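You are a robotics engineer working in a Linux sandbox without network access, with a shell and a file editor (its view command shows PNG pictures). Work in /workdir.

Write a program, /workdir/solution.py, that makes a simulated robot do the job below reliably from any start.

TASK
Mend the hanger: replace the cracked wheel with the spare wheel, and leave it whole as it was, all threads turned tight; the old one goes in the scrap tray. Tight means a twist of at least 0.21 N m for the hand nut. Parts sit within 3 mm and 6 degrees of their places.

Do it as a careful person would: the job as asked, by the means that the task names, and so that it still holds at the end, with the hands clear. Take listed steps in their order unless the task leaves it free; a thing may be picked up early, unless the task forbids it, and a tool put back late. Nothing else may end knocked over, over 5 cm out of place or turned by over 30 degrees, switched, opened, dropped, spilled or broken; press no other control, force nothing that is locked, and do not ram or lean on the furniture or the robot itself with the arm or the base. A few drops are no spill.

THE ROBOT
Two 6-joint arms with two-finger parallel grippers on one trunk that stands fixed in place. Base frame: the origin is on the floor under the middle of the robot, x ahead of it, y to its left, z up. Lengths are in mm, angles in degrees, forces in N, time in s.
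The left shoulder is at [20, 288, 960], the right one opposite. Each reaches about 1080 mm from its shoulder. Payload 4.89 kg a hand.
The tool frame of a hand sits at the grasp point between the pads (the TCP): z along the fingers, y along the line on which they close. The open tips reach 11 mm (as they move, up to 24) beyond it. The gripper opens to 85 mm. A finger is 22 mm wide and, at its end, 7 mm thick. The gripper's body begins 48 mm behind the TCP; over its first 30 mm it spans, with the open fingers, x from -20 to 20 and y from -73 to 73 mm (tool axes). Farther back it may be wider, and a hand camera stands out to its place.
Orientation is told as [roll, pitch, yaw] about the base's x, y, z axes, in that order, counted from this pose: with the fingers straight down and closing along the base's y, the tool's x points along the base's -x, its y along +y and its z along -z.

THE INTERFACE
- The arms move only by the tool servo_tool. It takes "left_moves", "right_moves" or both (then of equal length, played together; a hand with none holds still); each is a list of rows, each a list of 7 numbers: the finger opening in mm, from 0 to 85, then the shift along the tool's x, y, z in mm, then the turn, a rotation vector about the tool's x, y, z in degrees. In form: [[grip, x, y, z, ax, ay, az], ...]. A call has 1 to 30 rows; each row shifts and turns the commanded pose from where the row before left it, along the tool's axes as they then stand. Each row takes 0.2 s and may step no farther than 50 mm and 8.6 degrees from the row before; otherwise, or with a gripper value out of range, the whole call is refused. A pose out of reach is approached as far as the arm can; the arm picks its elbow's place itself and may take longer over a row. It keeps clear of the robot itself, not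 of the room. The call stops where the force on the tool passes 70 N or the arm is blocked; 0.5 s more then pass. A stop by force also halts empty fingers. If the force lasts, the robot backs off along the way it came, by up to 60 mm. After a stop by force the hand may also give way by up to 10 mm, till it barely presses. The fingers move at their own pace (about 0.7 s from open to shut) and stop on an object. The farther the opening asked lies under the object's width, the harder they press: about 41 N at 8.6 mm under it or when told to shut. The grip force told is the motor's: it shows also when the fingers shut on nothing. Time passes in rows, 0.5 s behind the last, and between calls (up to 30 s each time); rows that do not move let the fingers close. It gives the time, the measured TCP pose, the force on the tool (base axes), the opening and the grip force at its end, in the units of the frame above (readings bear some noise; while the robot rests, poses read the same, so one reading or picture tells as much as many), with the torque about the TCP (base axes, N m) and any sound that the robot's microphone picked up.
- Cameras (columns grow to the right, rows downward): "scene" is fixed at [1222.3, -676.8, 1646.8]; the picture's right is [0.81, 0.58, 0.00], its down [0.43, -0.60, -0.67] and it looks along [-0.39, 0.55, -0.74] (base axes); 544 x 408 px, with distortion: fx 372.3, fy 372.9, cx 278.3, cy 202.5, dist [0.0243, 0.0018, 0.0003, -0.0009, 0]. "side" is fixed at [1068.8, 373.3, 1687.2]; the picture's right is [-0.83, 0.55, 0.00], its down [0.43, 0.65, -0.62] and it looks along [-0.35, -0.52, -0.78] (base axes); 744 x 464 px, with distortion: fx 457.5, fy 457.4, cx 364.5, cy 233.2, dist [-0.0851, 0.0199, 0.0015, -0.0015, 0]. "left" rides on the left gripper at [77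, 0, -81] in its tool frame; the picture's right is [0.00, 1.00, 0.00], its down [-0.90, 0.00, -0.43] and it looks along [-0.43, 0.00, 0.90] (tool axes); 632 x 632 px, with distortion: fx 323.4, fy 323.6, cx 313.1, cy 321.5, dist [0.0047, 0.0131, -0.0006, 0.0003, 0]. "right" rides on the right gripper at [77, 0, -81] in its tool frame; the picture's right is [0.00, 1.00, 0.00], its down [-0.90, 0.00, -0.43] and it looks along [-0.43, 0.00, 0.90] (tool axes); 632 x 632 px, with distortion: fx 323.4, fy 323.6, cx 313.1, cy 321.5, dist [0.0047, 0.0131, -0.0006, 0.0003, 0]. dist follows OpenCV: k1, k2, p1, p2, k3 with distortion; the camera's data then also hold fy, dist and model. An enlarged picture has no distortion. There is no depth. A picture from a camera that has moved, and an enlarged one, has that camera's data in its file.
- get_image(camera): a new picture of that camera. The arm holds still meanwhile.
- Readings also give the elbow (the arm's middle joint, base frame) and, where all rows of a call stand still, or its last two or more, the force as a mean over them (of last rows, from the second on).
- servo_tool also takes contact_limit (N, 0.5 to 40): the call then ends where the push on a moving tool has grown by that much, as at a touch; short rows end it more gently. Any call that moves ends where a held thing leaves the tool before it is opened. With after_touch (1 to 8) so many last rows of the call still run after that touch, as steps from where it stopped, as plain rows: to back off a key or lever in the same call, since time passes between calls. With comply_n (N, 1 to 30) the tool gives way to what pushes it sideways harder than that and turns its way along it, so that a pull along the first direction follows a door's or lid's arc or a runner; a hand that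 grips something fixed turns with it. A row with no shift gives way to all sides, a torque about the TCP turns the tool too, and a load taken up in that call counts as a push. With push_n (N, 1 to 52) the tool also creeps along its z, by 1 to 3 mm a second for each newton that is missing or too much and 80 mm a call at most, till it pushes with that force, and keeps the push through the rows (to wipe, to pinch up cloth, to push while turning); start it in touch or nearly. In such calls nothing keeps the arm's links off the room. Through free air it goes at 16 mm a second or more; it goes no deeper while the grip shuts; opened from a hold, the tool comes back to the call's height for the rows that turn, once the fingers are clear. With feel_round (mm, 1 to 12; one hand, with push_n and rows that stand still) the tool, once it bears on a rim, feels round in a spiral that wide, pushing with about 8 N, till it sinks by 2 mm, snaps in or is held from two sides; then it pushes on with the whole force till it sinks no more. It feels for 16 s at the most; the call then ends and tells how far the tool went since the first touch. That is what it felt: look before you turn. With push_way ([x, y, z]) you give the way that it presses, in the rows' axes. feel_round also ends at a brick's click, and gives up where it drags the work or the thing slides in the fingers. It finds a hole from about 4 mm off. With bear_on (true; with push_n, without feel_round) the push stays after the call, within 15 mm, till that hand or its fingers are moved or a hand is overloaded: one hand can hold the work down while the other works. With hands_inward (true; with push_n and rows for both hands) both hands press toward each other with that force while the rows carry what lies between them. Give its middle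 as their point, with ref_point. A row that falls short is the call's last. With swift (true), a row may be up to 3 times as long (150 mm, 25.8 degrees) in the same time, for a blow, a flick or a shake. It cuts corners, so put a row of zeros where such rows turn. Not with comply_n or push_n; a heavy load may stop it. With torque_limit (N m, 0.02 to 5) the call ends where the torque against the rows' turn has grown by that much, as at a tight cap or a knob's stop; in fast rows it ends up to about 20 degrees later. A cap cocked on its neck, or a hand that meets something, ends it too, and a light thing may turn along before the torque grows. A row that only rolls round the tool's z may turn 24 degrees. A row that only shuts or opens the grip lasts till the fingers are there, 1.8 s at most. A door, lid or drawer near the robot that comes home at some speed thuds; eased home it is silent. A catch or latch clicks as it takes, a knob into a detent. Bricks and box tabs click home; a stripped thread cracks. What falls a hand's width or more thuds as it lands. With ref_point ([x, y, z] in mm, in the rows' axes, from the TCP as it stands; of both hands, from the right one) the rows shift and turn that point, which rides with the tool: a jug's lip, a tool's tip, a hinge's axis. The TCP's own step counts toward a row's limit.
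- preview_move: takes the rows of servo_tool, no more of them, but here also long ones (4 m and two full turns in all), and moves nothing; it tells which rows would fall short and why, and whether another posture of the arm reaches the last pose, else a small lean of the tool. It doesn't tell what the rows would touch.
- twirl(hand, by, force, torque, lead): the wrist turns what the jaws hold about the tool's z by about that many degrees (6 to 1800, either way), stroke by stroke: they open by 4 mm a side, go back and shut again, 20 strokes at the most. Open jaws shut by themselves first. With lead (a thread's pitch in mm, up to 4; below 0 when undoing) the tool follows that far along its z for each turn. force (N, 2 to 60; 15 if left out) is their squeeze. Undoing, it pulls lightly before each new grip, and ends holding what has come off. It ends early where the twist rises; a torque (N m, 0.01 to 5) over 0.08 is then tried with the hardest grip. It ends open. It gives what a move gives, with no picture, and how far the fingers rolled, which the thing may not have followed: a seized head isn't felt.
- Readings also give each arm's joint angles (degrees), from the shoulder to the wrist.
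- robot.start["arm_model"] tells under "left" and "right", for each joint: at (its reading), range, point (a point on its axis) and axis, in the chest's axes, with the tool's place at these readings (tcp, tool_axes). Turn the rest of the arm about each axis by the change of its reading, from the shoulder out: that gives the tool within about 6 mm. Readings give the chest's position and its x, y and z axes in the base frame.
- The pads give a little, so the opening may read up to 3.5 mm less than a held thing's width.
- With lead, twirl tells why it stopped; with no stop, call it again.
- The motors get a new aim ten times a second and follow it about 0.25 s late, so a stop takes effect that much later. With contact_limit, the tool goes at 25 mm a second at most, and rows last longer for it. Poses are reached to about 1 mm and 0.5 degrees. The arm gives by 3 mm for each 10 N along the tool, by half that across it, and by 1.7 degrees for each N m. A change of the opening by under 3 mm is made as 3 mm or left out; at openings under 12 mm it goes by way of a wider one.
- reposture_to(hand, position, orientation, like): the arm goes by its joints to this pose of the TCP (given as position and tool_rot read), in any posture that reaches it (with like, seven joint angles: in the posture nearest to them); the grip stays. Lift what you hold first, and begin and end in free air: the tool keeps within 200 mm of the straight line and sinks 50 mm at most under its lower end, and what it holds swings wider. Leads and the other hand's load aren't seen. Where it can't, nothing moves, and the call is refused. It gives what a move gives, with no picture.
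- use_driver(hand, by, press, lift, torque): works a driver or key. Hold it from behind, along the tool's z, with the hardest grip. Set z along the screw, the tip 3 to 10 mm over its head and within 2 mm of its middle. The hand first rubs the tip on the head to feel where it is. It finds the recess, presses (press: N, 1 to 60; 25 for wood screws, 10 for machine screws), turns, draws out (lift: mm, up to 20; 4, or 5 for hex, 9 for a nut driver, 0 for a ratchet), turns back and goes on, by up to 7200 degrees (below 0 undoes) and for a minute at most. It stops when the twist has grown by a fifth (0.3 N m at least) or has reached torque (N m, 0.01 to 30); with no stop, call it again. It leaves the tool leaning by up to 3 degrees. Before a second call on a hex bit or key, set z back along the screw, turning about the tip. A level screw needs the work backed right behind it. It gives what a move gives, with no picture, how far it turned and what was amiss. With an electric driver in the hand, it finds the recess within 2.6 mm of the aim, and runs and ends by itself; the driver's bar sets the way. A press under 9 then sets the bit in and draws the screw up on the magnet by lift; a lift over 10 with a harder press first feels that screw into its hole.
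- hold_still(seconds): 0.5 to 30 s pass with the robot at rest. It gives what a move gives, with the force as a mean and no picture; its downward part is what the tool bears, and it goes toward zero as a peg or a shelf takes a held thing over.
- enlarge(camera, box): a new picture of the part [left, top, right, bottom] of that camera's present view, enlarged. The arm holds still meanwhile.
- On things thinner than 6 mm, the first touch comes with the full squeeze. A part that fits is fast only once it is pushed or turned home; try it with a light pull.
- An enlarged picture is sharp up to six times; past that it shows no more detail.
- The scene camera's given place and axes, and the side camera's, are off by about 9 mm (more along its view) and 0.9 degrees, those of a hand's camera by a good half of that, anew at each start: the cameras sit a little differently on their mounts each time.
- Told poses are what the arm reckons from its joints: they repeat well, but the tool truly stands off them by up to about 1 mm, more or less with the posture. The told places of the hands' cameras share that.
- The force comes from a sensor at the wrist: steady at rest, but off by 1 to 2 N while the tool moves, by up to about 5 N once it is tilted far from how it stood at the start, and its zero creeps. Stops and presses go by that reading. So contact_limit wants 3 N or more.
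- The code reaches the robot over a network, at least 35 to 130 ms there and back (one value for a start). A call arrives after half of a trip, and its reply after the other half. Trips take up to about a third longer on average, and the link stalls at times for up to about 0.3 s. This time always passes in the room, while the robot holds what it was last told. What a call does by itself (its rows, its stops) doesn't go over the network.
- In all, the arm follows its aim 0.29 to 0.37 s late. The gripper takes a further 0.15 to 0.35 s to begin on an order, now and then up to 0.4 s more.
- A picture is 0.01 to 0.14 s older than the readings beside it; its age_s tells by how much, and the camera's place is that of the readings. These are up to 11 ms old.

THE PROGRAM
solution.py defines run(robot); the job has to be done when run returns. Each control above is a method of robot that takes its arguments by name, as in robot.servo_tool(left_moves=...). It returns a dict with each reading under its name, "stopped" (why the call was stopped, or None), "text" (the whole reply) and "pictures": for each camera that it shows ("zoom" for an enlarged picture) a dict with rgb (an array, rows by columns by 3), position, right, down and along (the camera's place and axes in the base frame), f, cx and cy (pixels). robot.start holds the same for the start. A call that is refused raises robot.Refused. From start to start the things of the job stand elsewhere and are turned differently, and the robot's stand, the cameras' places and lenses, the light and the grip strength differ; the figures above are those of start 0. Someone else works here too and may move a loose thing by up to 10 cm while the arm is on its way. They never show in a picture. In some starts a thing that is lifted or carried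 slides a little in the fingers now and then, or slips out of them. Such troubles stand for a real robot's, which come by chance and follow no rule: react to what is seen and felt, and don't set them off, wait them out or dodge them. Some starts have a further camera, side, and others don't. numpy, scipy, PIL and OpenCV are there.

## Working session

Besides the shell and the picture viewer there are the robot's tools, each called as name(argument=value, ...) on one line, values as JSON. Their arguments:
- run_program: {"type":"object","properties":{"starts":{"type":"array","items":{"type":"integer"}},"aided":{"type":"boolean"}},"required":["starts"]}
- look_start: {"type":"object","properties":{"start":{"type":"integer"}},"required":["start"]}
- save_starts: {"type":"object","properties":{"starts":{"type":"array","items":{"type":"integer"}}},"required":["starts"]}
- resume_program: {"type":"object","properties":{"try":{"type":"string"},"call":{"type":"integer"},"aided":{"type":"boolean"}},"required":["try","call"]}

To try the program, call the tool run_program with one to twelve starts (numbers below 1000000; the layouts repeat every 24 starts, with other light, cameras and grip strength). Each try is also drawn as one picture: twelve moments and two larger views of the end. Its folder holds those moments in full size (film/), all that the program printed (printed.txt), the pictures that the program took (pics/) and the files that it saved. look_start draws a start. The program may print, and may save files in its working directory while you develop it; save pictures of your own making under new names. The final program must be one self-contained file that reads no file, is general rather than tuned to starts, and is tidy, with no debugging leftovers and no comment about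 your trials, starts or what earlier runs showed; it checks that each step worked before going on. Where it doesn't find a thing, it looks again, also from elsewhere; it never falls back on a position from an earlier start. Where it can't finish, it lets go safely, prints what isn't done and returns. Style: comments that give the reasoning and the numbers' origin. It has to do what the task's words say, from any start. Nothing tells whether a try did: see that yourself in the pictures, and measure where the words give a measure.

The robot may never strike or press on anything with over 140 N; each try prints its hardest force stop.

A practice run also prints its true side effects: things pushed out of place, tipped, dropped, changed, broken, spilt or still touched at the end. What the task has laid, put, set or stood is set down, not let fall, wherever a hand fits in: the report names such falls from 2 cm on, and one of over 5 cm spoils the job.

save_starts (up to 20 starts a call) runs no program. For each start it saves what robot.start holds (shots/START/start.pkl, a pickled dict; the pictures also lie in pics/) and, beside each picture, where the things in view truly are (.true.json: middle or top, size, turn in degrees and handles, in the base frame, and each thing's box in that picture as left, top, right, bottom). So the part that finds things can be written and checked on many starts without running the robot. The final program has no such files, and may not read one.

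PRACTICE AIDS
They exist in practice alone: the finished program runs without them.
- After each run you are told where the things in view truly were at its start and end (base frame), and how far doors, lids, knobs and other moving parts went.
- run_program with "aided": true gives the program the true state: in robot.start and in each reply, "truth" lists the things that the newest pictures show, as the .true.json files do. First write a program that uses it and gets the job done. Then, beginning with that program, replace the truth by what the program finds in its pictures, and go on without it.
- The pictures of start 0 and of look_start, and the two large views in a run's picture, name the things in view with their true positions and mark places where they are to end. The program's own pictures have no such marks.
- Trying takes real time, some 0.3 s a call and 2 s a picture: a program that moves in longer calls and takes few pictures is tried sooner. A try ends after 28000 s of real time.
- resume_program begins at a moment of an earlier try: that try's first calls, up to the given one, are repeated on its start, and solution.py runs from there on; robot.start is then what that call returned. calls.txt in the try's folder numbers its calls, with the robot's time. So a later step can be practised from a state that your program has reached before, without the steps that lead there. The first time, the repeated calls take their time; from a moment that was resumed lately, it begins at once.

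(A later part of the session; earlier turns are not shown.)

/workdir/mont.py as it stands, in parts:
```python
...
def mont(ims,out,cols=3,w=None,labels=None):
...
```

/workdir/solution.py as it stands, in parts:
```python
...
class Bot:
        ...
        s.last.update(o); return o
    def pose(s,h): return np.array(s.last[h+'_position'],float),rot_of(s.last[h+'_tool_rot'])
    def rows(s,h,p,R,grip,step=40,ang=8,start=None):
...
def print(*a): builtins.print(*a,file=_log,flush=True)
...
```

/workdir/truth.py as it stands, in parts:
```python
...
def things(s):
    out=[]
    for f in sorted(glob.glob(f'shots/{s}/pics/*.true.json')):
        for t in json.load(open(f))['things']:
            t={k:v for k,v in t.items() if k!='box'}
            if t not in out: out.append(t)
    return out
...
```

```bash
cd /workdir
mkdir -p src; python3 -c "
import pickle,glob
for f in sorted(glob.glob('shots/*/start.pkl'))[::2]:
    c=pickle.load(open(f,'rb'))['pictures']['right']; print(c['rgb'].shape,c['f'],c.get('model'),c.get('dist'),end=' | ')
"
cat > src/1_shapes.py <<'E'
import math
from dataclasses import dataclass, field

import cv2
import numpy as np
from scipy import ndimage
from scipy.spatial import cKDTree
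from scipy.spatial.transform import Rotation

UP = np.array([0.0, 0.0, 1.0])


# ---------------------------------------------------------------- geometry

def turn(vector):
    """Rotation matrix of a rotation vector in degrees."""
    return Rotation.from_rotvec(np.array(vector, float), degrees=True).as_matrix()


def bearing(vector):
    return math.degrees(math.atan2(vector[1], vector[0]))


def wrap(angle, period=360.0):
    return (angle + period / 2) % period - period / 2


def norm(vectors):
    return np.linalg.norm(vectors, axis=-1)


class Pose:
    """A place p and axes R (as columns). Calling it maps own points to the parent frame."""

    def __init__(self, p=(0, 0, 0), R=None):
        self.p = np.array(p, float)
        self.R = np.eye(3) if R is None else R

    def __call__(self, points):
        return np.asarray(points, float) @ self.R.T + self.p

    def __mul__(self, other):
        return Pose(self(other.p), self.R @ other.R)

    def inverse(self):
        return Pose(-self.p @ self.R, self.R.T)

    def moved(self, shift):
        return Pose(self.p + shift, self.R)

    def at_height(self, z):
        return Pose([self.p[0], self.p[1], z], self.R)

    @property
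    def yaw(self):
        return bearing(self.R[:, 0])

    @property
    def tilt(self):
        return math.degrees(math.acos(np.clip(self.R[2, 2], -1, 1)))


def flat(p, yaw=0.0):
    return Pose(p, turn([0, 0, yaw]))


class Prism:
    """A convex, anticlockwise polygon drawn out from z0 to z1: all shapes are made of these."""

    def __init__(self, corners, z0, z1, drawn=True):
        self.corners, self.z0, self.z1, self.drawn = np.array(corners, float), z0, z1, drawn
        sides = np.roll(self.corners, -1, 0) - self.corners
        self.along = sides / norm(sides)[:, None]
        self.normals = np.c_[self.along[:, 1], -self.along[:, 0]]
        self.offsets = (self.normals * self.corners).sum(1)
        counts = np.ceil(norm(sides) / 3).astype(int)
        self.rim_side = np.repeat(np.arange(len(sides)), counts)
        share = np.concatenate([(np.arange(n) + 0.5) / n for n in counts])
        self.rim = self.corners[self.rim_side] + share[:, None] * sides[self.rim_side]
        self.planes = np.r_[np.c_[self.normals, np.zeros(len(sides))], [UP, -UP]]
        self.levels = np.r_[self.offsets, z1, -z0]

    def outline(self, eye):
        """Points and tangents of the edges between faces turned to and from the eye."""
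        facing = self.normals @ eye[:2] > self.offsets
        points, tangents = [], []
        for z, cap_seen in ((self.z1, eye[2] > self.z1), (self.z0, eye[2] < self.z0)):
            keep = facing[self.rim_side] != cap_seen
            points.append(np.c_[self.rim[keep], np.full(keep.sum(), z)])
            tangents.append(np.c_[self.along[self.rim_side[keep]], np.zeros(keep.sum())])
        heights = np.arange(self.z0 + 1.5, self.z1, 3.0)
        for corner in self.corners[facing != np.roll(facing, 1)]:
            points.append(np.c_[np.tile(corner, (len(heights), 1)), heights])
            tangents.append(np.tile(UP, (len(heights), 1)))
        return np.concatenate(points), np.concatenate(tangents)

    def hides(self, points, eye, grow):
        """Which sight lines from the points to the eye pass through the grown prism."""
        outside = points @ self.planes.T - self.levels - grow
        rate = (eye - points) @ self.planes.T + 1e-9
        crossing = -outside / rate
        enters = np.where(rate < 0, crossing, 0).max(1).clip(0, None)
        leaves = np.where(rate > 0, crossing, 1).min(1)
        return enters < leaves

    def gap(self, points):
        """How far points lie outside (exact before a face, a little short at a corner)."""
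        return (points @ self.planes.T - self.levels).max(1)


def disc(diameter, z0, z1, x=0.0, drawn=True):
    count = 48 if diameter > 15 else 24
    angles = np.arange(count) * 2 * math.pi / count
    radius = diameter / 2 / math.cos(math.pi / count)
    return Prism(np.c_[x + radius * np.cos(angles), radius * np.sin(angles)], z0, z1, drawn)


def box(x0, x1, y0, y1, z0, z1):
    y0, y1 = sorted((y0, y1))
    return Prism([(x0, y0), (x1, y0), (x1, y1), (x0, y1)], z0, z1)


E
cat > src/2_vision.py <<'E'
# ---------------------------------------------------------------- seeing

class Mount:
    """How the hand camera truly sits, relative to its told pose."""

    def __init__(self):
        self.error = Pose()


class View:
    """A picture, free of distortion, with the camera's pose."""

    def __init__(self, picture, mount, hand):
        self.mount, self.hand = mount, hand
        self.focus = np.array([picture["f"], picture.get("fy", picture["f"])], float)
        self.middle = np.array([picture["cx"], picture["cy"]], float)
        axes = np.column_stack([picture[key] for key in ("right", "down", "along")])
        self.told = Pose(picture["position"], Rotation.from_matrix(axes).as_matrix())
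        self.rgb = np.ascontiguousarray(picture["rgb"], np.uint8)
        self.size = np.array(self.rgb.shape[1::-1])
        if picture.get("dist") is not None:
            lens = np.r_[np.c_[np.diag(self.focus), self.middle], [UP]]
            maps = cv2.initUndistortRectifyMap(lens, np.array(picture["dist"], float), None,
                                               lens, tuple(self.size.tolist()), cv2.CV_32FC1)
            self.rgb = cv2.remap(self.rgb, *maps, cv2.INTER_CUBIC,
                                 borderMode=cv2.BORDER_REPLICATE)
        # In logarithms, exposure and colour cast only add constants. The channels are
        # lightness, red over green, green over blue; the 12 keeps grain down in the dark.
        mix = np.float32([[1 / 3, 1 / 3, 1 / 3], [1, -1, 0], [0, 1, -1]])
        soft = cv2.GaussianBlur(self.rgb.astype(np.float32), (0, 0), 0.8)
        self.tone = np.log(soft + 12) @ mix.T

    @property
    def camera(self):
        return self.told * self.mount.error

    def project(self, points):
        local = self.camera.inverse()(points)
        return self.middle + self.focus * local[..., :2] / np.maximum(local[..., 2:], 1.0)

    def rays(self, pixels):
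        slopes = (np.asarray(pixels, float) - self.middle) / self.focus
        return np.concatenate([slopes, np.ones_like(slopes[..., :1])], -1) @ self.camera.R.T

    def on_level(self, pixels, z):
        rays, eye = self.rays(pixels), self.camera.p
        return eye + rays * (z - eye[2]) / rays[..., 2:]

    def scale(self, point):
        """Pixels per mm at a point."""
        return self.focus[0] / max(self.camera.inverse()(point)[2], 1.0)

    def shows(self, pixels, border=4):
        return ((pixels > border) & (pixels < self.size - 1 - border)).all(-1)

    def sample(self, pixels):
        """Tones at a 2-D array of pixels."""
        return cv2.remap(self.tone, np.float32(pixels), None, cv2.INTER_LINEAR,
                         borderMode=cv2.BORDER_REPLICATE)

    def sees(self, points, others, own=None):
        """Which points are in the picture and hidden neither by the hand nor by things."""
        eye = self.camera.p
        seen = self.shows(self.project(points))
        for body in (self.hand, *others):
            if body is not own:
                seen[seen] = ~body.hides(points[seen], eye, 1.0)
        if own is not None:
            seen[seen] = ~own.hides(points[seen], eye, -0.15)
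        return seen

    def edges(self, body, others):
        """A body's visible outline: its own points and their normals in the picture."""
        points, tangents = body.outline(self.camera.p)
        seen = self.sees(body.pose(points), others, body)
        points, tangents = points[seen], tangents[seen]
        along = self.project(body.pose(points + 0.1 * tangents)) - self.project(body.pose(points))
        along /= norm(along)[:, None] + 1e-12
        return points, np.c_[along[:, 1], -along[:, 0]]


def contrast(step):
    """Size of a step in tone. Colour counts double: shadows mostly change the lightness."""
    return norm(step * np.float32([1, 2, 2]))


def nearest_edges(view, pixels, normals, reach):
    """Offset along each normal to the likeliest edge, and how far that edge is trusted."""
    steps = np.arange(-math.ceil(reach) - 2, math.ceil(reach) + 3)
    lines = pixels[:, None] + steps[None, :, None] * normals[:, None]
    aside = np.c_[normals[:, 1], -normals[:, 0]][:, None]
    profile = sum(view.sample(lines + k * aside) for k in (-1.5, 0, 1.5)) / 3
    strength = contrast(profile[:, 2:] - profile[:, :-2])
    before, here, after = strength[:, :-2], strength[:, 1:-1], strength[:, 2:]
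    liking = (here >= before) * (here > after) * np.sqrt(here)
    liking *= np.exp(-0.7 * (steps[2:-2] / reach) ** 2)
    best = np.arange(len(pixels)), liking.argmax(1)
    bend = np.minimum(before[best] - 2 * here[best] + after[best], -1e-6)
    offset = steps[2:-2][best[1]] + np.clip(0.5 * (before[best] - after[best]) / bend, -1, 1)
    return offset, (liking[best] > 0) * np.clip((here[best] - 0.03) / 0.12, 0, 1)


ON_BENCH = (0, 1, 5)            # freedoms, as indices into shift x, y, z and turn x, y, z
ROUND_ON_BENCH = (0, 1)
ANY_WAY = (0, 1, 2, 3, 4, 5)


def fit(views, bodies, others, freedoms, reaches=(3, 2, 1, 0.6), mount=None):
    """Shift the bodies (and the camera's mount) till their outlines lie on edges.

    Each round looks for edges within a shorter reach (mm). Returns the share of the
    visible outline that ends on an edge.
    """
    def apply(change, poses, error):
        for k, (body, pose) in enumerate(zip(bodies, poses)):
            full = np.zeros(6)
            full[list(freedoms)] = change[k * len(freedoms):(k + 1) * len(freedoms)]
            body.pose = Pose(pose.p + full[:3], turn(full[3:]) @ pose.R)
        if mount:
            mount.error = error * Pose(change[-6:-3], turn(change[-3:]))

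    def misses(marks):
        return np.concatenate([((view.project(body.pose(points)) - goals) * across).sum(1)
                               for view, body, points, goals, across in marks])

    count = len(bodies) * len(freedoms) + (6 if mount else 0)
    for reach in reaches:
        marks, trust, slack = [], [], []
        for view in views:
            for body in bodies:
                points, normals = view.edges(body, [*others, *bodies])
                if len(points):
                    scale = view.scale(body.pose.p)
                    pixels, span = view.project(body.pose(points)), max(reach * scale, 2.0)
                    offset, weight = nearest_edges(view, pixels, normals, span)
                    marks.append((view, body, points, pixels + offset[:, None] * normals,
                                  normals / scale))
                    trust.append(weight)
                    slack.append(np.full(len(points), span / scale))
        if sum(map(len, trust)) < 12:
            return 0.0
        trust, slack = np.concatenate(trust), np.concatenate(slack)
        state = [body.pose for body in bodies], mount and mount.error
        start, slopes = misses(marks), []
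        for nudge in 0.01 * np.eye(count):
            apply(nudge, *state)
            slopes.append((misses(marks) - start) / 0.01)
        slopes, miss = np.array(slopes).T, start
        for softness in (1.0, 0.5, 0.3, 0.25, 0.25):
            weighted = slopes.T * trust / (1 + (miss / (softness * slack)) ** 2) * (reach / slack)
            change = -np.linalg.solve(weighted @ slopes + 0.02 * np.eye(count), weighted @ start)
            miss = start + slopes @ change
        apply(change, *state)
    return float(np.mean((np.abs(miss) < 0.6 * slack) & (trust > 0.15)))


def level_grid(x0, x1, y0, y1, z, step):
    x, y = np.meshgrid(np.arange(x0, x1, step), np.arange(y0, y1, step), indexing="ij")
    return np.dstack([x, y, np.full(x.shape, float(z))])


E
cat > t_common.py <<'E'
import pickle,glob,json,cv2,numpy as np
def loadpic(f):
    c=json.load(open(f[:-4]+'.json')); c['rgb']=cv2.imread(f)[...,::-1]; return c
def draw(v,bodies,others=(),k=1):
    im=cv2.resize(np.ascontiguousarray(v.rgb[...,::-1]),None,fx=k,fy=k,interpolation=cv2.INTER_CUBIC)
    im=(255*(im/255.)**0.7).astype(np.uint8)
    for b in bodies:
        p,n=v.edges(b,[*others,*bodies])
        for u in v.project(b.pose(p)): cv2.circle(im,tuple(np.round(((u+.5)*k-.5)*16).astype(int).tolist()),16,(0,255,0),-1,cv2.LINE_AA,4)
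    return im
E
cat > t1.py <<'E'
exec(open('src/1_shapes.py').read()+open('src/2_vision.py').read())
from t_common import *; from mont import mont
class Body:
    def __init__(s,solids,pose): s.solids,s.pose=solids,pose
    def outline(s,eye):
        e=s.pose.inverse()(eye); o=[q.outline(e) for q in s.solids if q.drawn]
        return np.concatenate([a for a,b in o]),np.concatenate([b for a,b in o])
    def hides(s,P,eye,g):
        i=s.pose.inverse(); return np.any([q.hides(i(P),i(eye),g) for q in s.solids],0)
nohand=Body([box(0,1,0,1,0,1)],Pose())
ims=[]
for f in sorted(glob.glob('runs/010*/data.pkl')):
    d,touch=pickle.load(open(f,'rb'))
    m=Mount(); V=[View(x[1],m,nohand) for x in d if x[0]=='Z']
    T=[t for t in d[-1][4] if t['name']=='side plate'][0]
    z=touch[0][2]-23.9-51
    P=flat([*T['centre'][:2],z],T['yaw'])
    nuts=Body([disc(30.2,56.6,67.4,x) for x in(-45,45)],P); pl=Body([box(-64,64,-15,15,43.3,50.7)],P)
    q=fit(V,[nuts],[],ON_BENCH,(10,8,6,4,3),m)
    pl.pose=nuts.pose
    q=fit(V,[nuts,pl],[],ON_BENCH,(2,1,.6,.6),m)
    print(f[9:16],round(q,2),z,nuts.pose.p.round(1),round(nuts.pose.yaw,1),pl.pose.p.round(1),T['centre'],m.error.p.round(1),Rotation.from_matrix(m.error.R).as_rotvec(degrees=True).round(2))
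    if f[14:16] in('30',):
        g=nuts.pose(level_grid(-80,80,-95,35,5,.2)); 
        for v in V[1:]:
            o=cv2.remap(v.rgb[...,::-1].copy(),np.float32(v.project(g)),None,1).transpose(1,0,2).copy()
            o[25::50,::2]=0;o[::2,::50]=0
            ims.append(o)
        ims=[ims[0],ims[2],draw(V[1],[nuts,pl]),draw(V[3],[nuts,pl])]
mont(ims,'/tmp/a.png',2)
E
python3 t1.py
```

```text
(632, 632, 3) 323.4 radial [ 0.0047  0.0131 -0.0006  0.0003  0.    ] | (632, 632, 3) 323.4 radial [ 0.0047  0.0131 -0.0006  0.0003  0.    ] | (632, 632, 3) 323.4 radial [ 0.0047  0.0131 -0.0006  0.0003  0.    ] | (632, 632, 3) 323.4 radial [ 0.0047  0.0131 -0.0006  0.0003  0.    ] | (632, 632, 3) 323.4 radial [ 0.0047  0.0131 -0.0006  0.0003  0.    ] | (632, 632, 3) 323.4 radial [ 0.0047  0.0131 -0.0006  0.0003  0.    ] | (632, 632, 3) 323.4 radial [ 0.0047  0.0131 -0.0006  0.0003  0.    ] | (632, 632, 3) 323.4 radial [ 0.0047  0.0131 -0.0006  0.0003  0.    ] | (632, 632, 3) 323.4 radial [ 0.0047  0.0131 -0.0006  0.0003  0.    ] | (632, 632, 3) 323.4 radial [ 0.0047  0.0131 -0.0006  0.0003  0.    ] | (632, 632, 3) 323.4 radial [ 0.0047  0.0131 -0.0006  0.0003  0.    ] | (632, 632, 3) 323.4 radial [ 0.0047  0.0131 -0.0006  0.0003  0.    ] | start25 0.92 860.0 [792.1 -75.9 860. ] -99.2 [792.1 -75.8 860. ] [792.0, -76.0, 907.0] [-1.6  0.1  0.6] [ 0.3  -0.17  0.08]
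start27 0.93 860.5 [815.6 -73.9 860.5] -94.4 [815.6 -73.9 860.5] [815.0, -74.0, 907.0] [-4.9 -0.2 -7. ] [ 0.    0.22 -0.86]
start30 0.94 859.8000000000001 [ 837.  -230.5  859.8] -89.6 [ 837.  -230.5  859.8] [837.0, -231.0, 907.0] [ 2.3 -4.9  5.1] [ 0.21 -0.36 -0.07]
start35 0.94 861.4 [870.9 -93.  861.4] -82.0 [871.  -92.9 861.4] [871.0, -93.0, 907.0] [-2.7 -3.  -1.8] [-0.13 -0.25  1.45]
start36 0.95 860.3000000000001 [ 812.4 -202.7  860.3] -73.9 [ 812.4 -202.6  860.3] [812.0, -203.0, 907.0] [-1.5  6.4 -2.2] [-0.07 -0.23 -0.19]
start45 0.92 860.0 [ 721.4 -214.7  860. ] -125.7 [ 721.3 -214.7  860. ] [721.0, -215.0, 907.0] [ 0.6 -0.7  0.5] [-0.26 -0.61  0.3 ]
```

View /tmp/a.png

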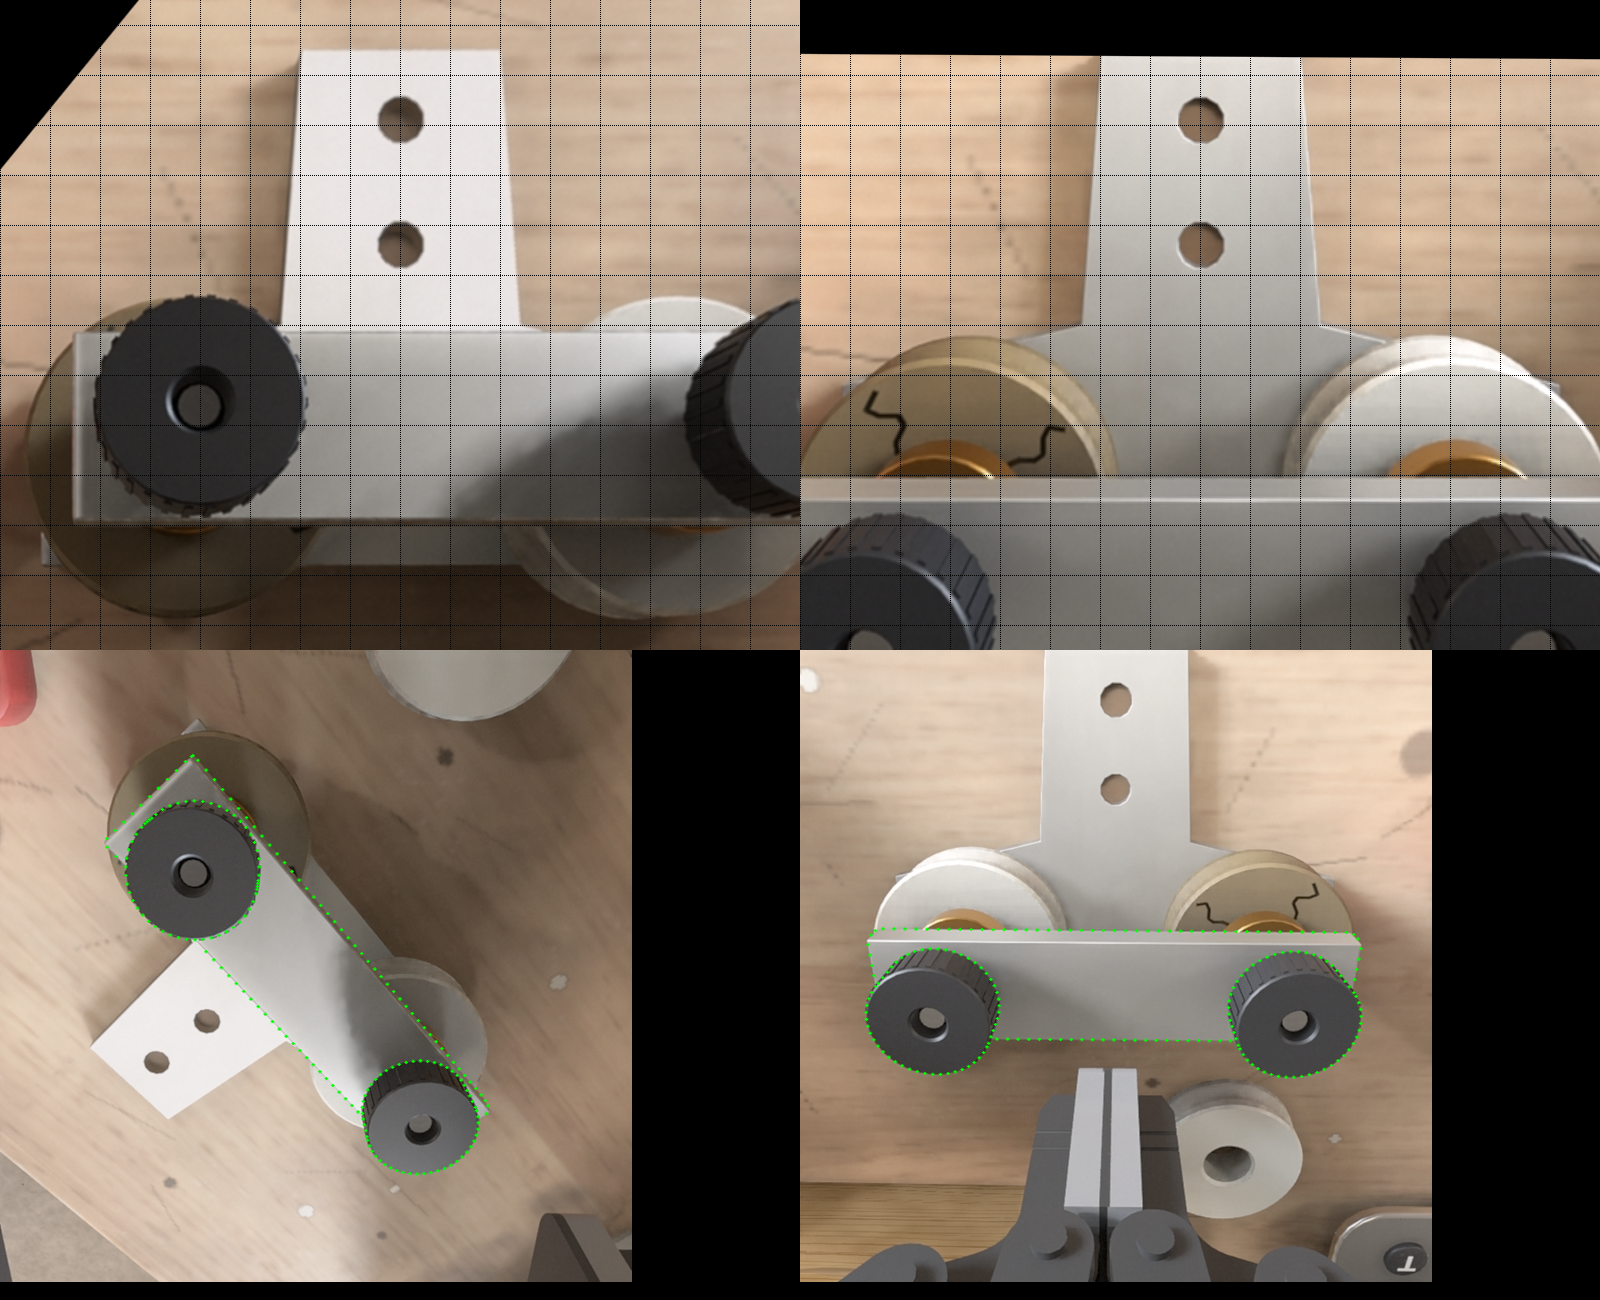

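```bash
cd /workdir; cat >> src/1_shapes.py <<'E'
@dataclass(eq=False)
class Kind:
    """A sort of thing. Its origin is the middle of its foot, z up."""
    name: str
    solids: list
    height: float = 0.0
    width: float = 0.0          # between the pads
    band: tuple = (0.0, 0.0)    # heights between which the pads can bear on it
    seat: float = 0.0           # height of its foot over the bench when it is mounted
    bore: float = 0.0           # diameter of its hole at the top, chamfer included
    colour: str = ""


# Sizes in mm, measured on the parts. The discs end where their chamfers begin, because
# that is where their outlines lie when seen from above.
STUDS = (-45.0, 45.0)           # along the frame's x; its stem points along its -y
STUD_TOP = 65.0
PITCH = 1.25                    # M8
WHEEL_SOLIDS = [disc(58, 0.5, 3), disc(46, 3, 15, drawn=False), disc(58, 15, 17.5)]
WHEEL = Kind("wheel", WHEEL_SOLIDS, 18, 58, (0, 18), 8, 21, "white")
CRACKED = Kind("cracked wheel", WHEEL_SOLIDS, 18, 58, (0, 18), 8, 21, "brown")
BUSH = Kind("bush", [disc(18, 1, 18.5), disc(30, 18.5, 25.5)], 26, 30, (18, 26), 8, 12, "bronze")
COLLAR = Kind("collar", [disc(22, 0.5, 8.5)], 9, 22, (0, 9), 34, 12, "black")
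PLATE = Kind("side plate", [box(-64, 64, -15, 15, 0.3, 7.7)], 8, 30, (0, 8), 43, 12, "steel")
NUT = Kind("hand nut", [disc(16, 0, 5.6), disc(30.2, 5.6, 16.4)], 17, 30, (5, 17), 51, 10, "black")
FRAME = Kind("hanger frame", [
    Prism([(-72, 18), (-72, -18), (-24, -30), (24, -30), (72, -18), (72, 18)], 0, 5),
    Prism([(-24.07, -29), (-20, -85), (20, -85), (24.07, -29)], 0, 5),
    *(disc(10, 8, 49, x) for x in STUDS), *(disc(8, 49, 64, x) for x in STUDS)], 5, colour="steel")
TRAY = Kind("scrap tray", [
    box(-52.5, -49.5, -45, 45, 0, 28), box(49.5, 52.5, -45, 45, 0, 28),
    box(-45, 45, -52.5, -49.5, 0, 28), box(-45, 45, 49.5, 52.5, 0, 28)], 28, colour="red")
TRAY_FLOOR = 4.0


@dataclass(eq=False)
class Body:
    kind: Kind
    pose: Pose

    def outline(self, eye):
        eye = self.pose.inverse()(eye)
        pieces = [solid.outline(eye) for solid in self.kind.solids if solid.drawn]
        return [np.concatenate(column) for column in zip(*pieces)]

    def hides(self, points, eye, grow):
        inward = self.pose.inverse()
        points, eye = inward(points), inward(eye)
        return np.any([solid.hides(points, eye, grow) for solid in self.kind.solids], 0)

    def gap(self, points):
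        points = self.pose.inverse()(points)
        return np.min([solid.gap(points) for solid in self.kind.solids], 0)

    def rims(self):
        """Points round the upper edges: what a hand coming from above could meet."""
        return self.pose(np.concatenate([np.c_[solid.rim[::2], np.full(len(solid.rim[::2]), solid.z1)]
                                         for solid in self.kind.solids]))

    @property
    def middle(self):
        return self.pose([0, 0, self.kind.height / 2])


def tip_reach(opening):
    """How far the finger tips stand beyond the TCP: they swing forward as they close."""
    return float(np.interp(opening, [0, 22, 30, 40, 58, 70, 85],
                           [23.8, 23.8, 23.2, 22.1, 19.1, 15.9, 10.8]))


def hand_kind(opening):
    """The gripper and its camera in the tool frame."""
    half, tip = opening / 2, tip_reach(opening)
    solids = [box(-20, 20, -73, 73, -80, -42), disc(84, -200, -78), box(40, 102, -22, 22, -125, -85)]
    for side in (-1, 1):
        solids += [box(-11, 11, side * half, side * (half + 7.5), tip - 38, tip),
                   box(-8, 8, side * (half + 7), side * (half + 19), tip - 42, tip - 18),
                   box(-20, 20, side * (half + 1), side * (half + 32), -50, tip - 41)]
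    return Kind("hand", solids)


E
cat > t2.py <<'E'
exec(open('src/1_shapes.py').read()+open('src/2_vision.py').read())
from t_common import *; from mont import mont
CAM=Pose([77,0,-81.4],Rotation.from_matrix(np.array([[0,1,0],[-.9035,0,-.4286],[-.4286,0,.9035]]).T).as_matrix())
m=Mount()
def V(f,w):
    v=View(loadpic('runs/'+f+'.png'),m,None); v.hand=Body(hand_kind(w),v.told*CAM.inverse()); return v
F=Body(FRAME,flat([830.3,-103.2,860],-90.6))
def on(k,i): return Body(k,F.pose*Pose([STUDS[i],0,k.seat]))
vs=[V('006_start0/pics/169_zoom',58),V('006_start0/pics/167_zoom',58),V('006_start0/pics/152_right',75),V('005_start0/pics/088_zoom',45),V('005_start0/pics/099_right',30),V('006_start0/pics/108_right',45)]
oth=[on(WHEEL,0),on(WHEEL,1),on(BUSH,1),on(COLLAR,1)]
print(fit(vs,[F],oth,ON_BENCH,(8,6,4,3,2,1,.6),m),F.pose.p,F.pose.yaw,m.error.p)
ims=[]
def show(f,w,bs,fr=(0,1)):
    v=V(f,w)
    if callable(bs): bs=bs(v)
    for b in bs:
        if b is not F: print(f[-8:],b.kind.name,round(fit([v],[b],bs,fr,(2,1,.6,.4)),2),b.pose.p.round(2),round(b.pose.tilt,1))
    ims.append(draw(v,bs+[v.hand]))
held=lambda k,dz:(lambda v:[Body(k,Pose(v.hand.pose.p+[0,0,dz]))])
show('006_start0/pics/167_zoom',58,[F])
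show('006_start0/pics/109_zoom',45,[F,on(WHEEL,0),on(BUSH,0),on(COLLAR,0)])
show('006_start0/pics/153_zoom',75,[F,on(WHEEL,0)])
show('006_start0/pics/117_zoom',22,held(COLLAR,-26),(0,1,2,4))
show('006_start0/pics/139_zoom',30,held(BUSH,-43.5),(0,1,2,4))
show('005_start0/pics/053_zoom',30,held(NUT,-30.4),(0,1,2,4))
mont(ims,'/tmp/a.png',3)
E
python3 t2.py
```

```text
0.0 [ 830.9806667  -103.93739401  860.        ] -90.92617104775702 [ -6.71647441 -12.65739244  -9.90824922]
109_zoom wheel 0.0 [831.71 -58.94 868.  ] 0.0
109_zoom bush 0.0 [831.71 -58.94 868.  ] 0.0
109_zoom collar 0.0 [831.71 -58.94 894.  ] 0.0
153_zoom wheel 0.0 [831.71 -58.94 868.  ] 0.0
117_zoom collar 0.0 [831.21 -58.56 964.33] 0.0
139_zoom bush 0.0 [831.35 -58.25 946.05] 0.0
053_zoom hand nut 0.0 [831.5  -58.89 948.91] 0.0
```

View /tmp/a.png

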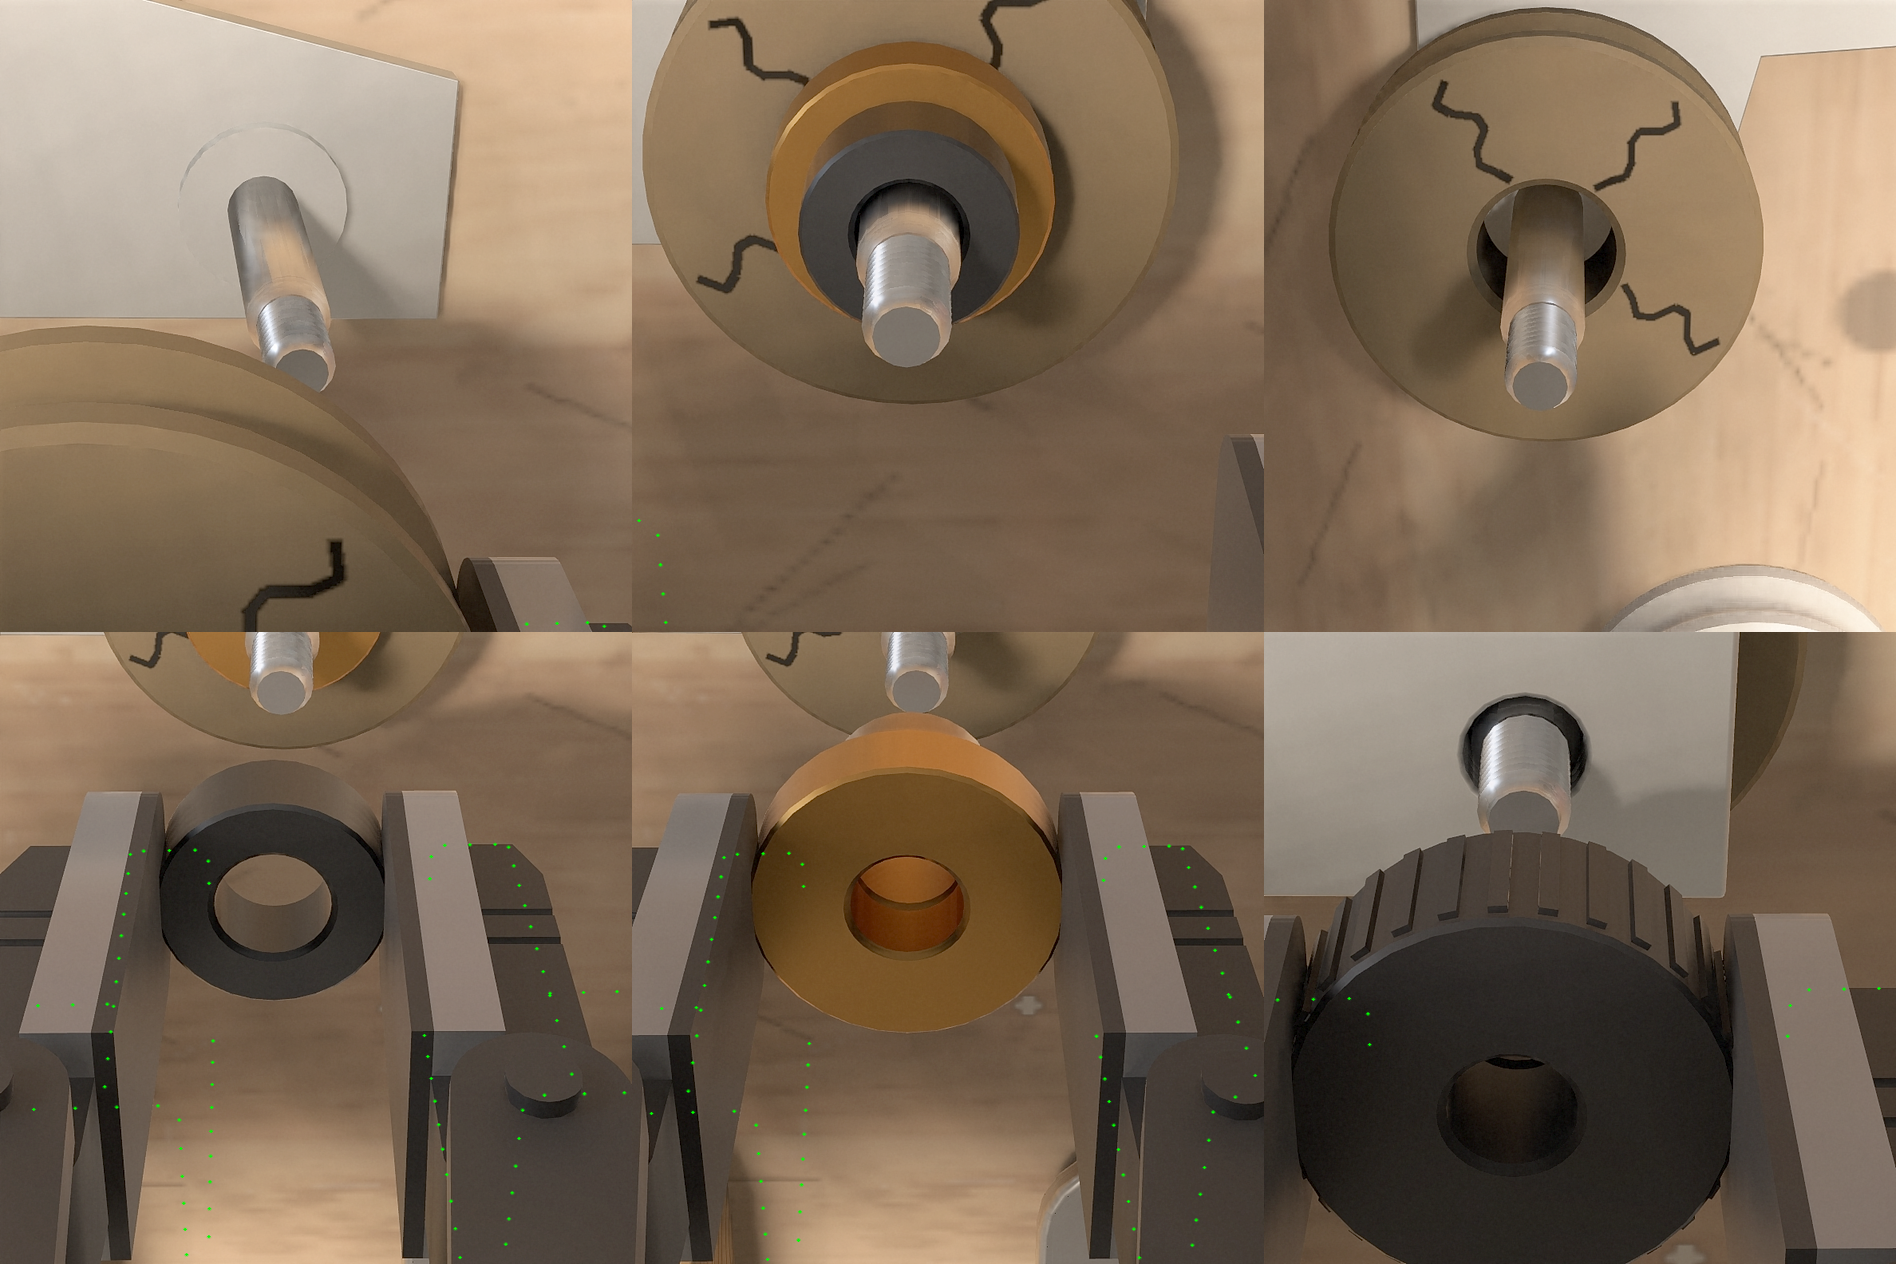

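```bash
cd /workdir; python3 - <<'E'
s=open('src/1_shapes.py').read()
s=s.replace('''    """The gripper and its camera in the tool frame."""''','''    """The gripper's body, pads, fingers and knuckles in the tool frame."""''')
s=s.replace(", disc(84, -200, -78), box(40, 102, -22, 22, -125, -85)]","]")
s=s.rstrip()+'''


WRIST = Kind("wrist and camera", [disc(84, -290, -78), box(40, 102, -22, 22, -125, -74)])


'''
open('src/1_shapes.py','w').write(s)
s=open('t2.py').read()
s=s.replace("print(fit(vs,[F],oth,ON_BENCH,(8,6,4,3,2,1,.6),m)","""N=Body(Kind('n',[disc(30.2,56.6,67.4,x) for x in(-45,45)]),F.pose)
fit([V('004_start0/pics/035_right',50)],[N],[],(),(10,8,6,4,3),m); print(m.error.p)
print(fit(vs,[F],oth,ON_BENCH,(3,2,1,.6),m)""")
open('t2.py','w').write(s)
E
python3 t2.py
```

```text
[ 2.2540589   4.32972279 -7.06315801]
0.6122233930453108 [ 830.0205413  -103.04738243  860.        ] -90.59908305888911 [ 2.31257386  6.60583391 -7.47755616]
109_zoom wheel 1.0 [830.47 -57.82 868.  ] 0.0
109_zoom bush 0.95 [830.81 -57.88 868.  ] 0.0
109_zoom collar 1.0 [830.57 -57.92 894.  ] 0.0
153_zoom wheel 0.83 [830.3  -57.67 868.  ] 0.0
117_zoom collar 1.0 [830.14 -58.64 964.88] 0.4
139_zoom bush 1.0 [832.2  -58.45 945.7 ] 1.9
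053_zoom hand nut 1.0 [831.04 -58.89 949.42] 1.7
```

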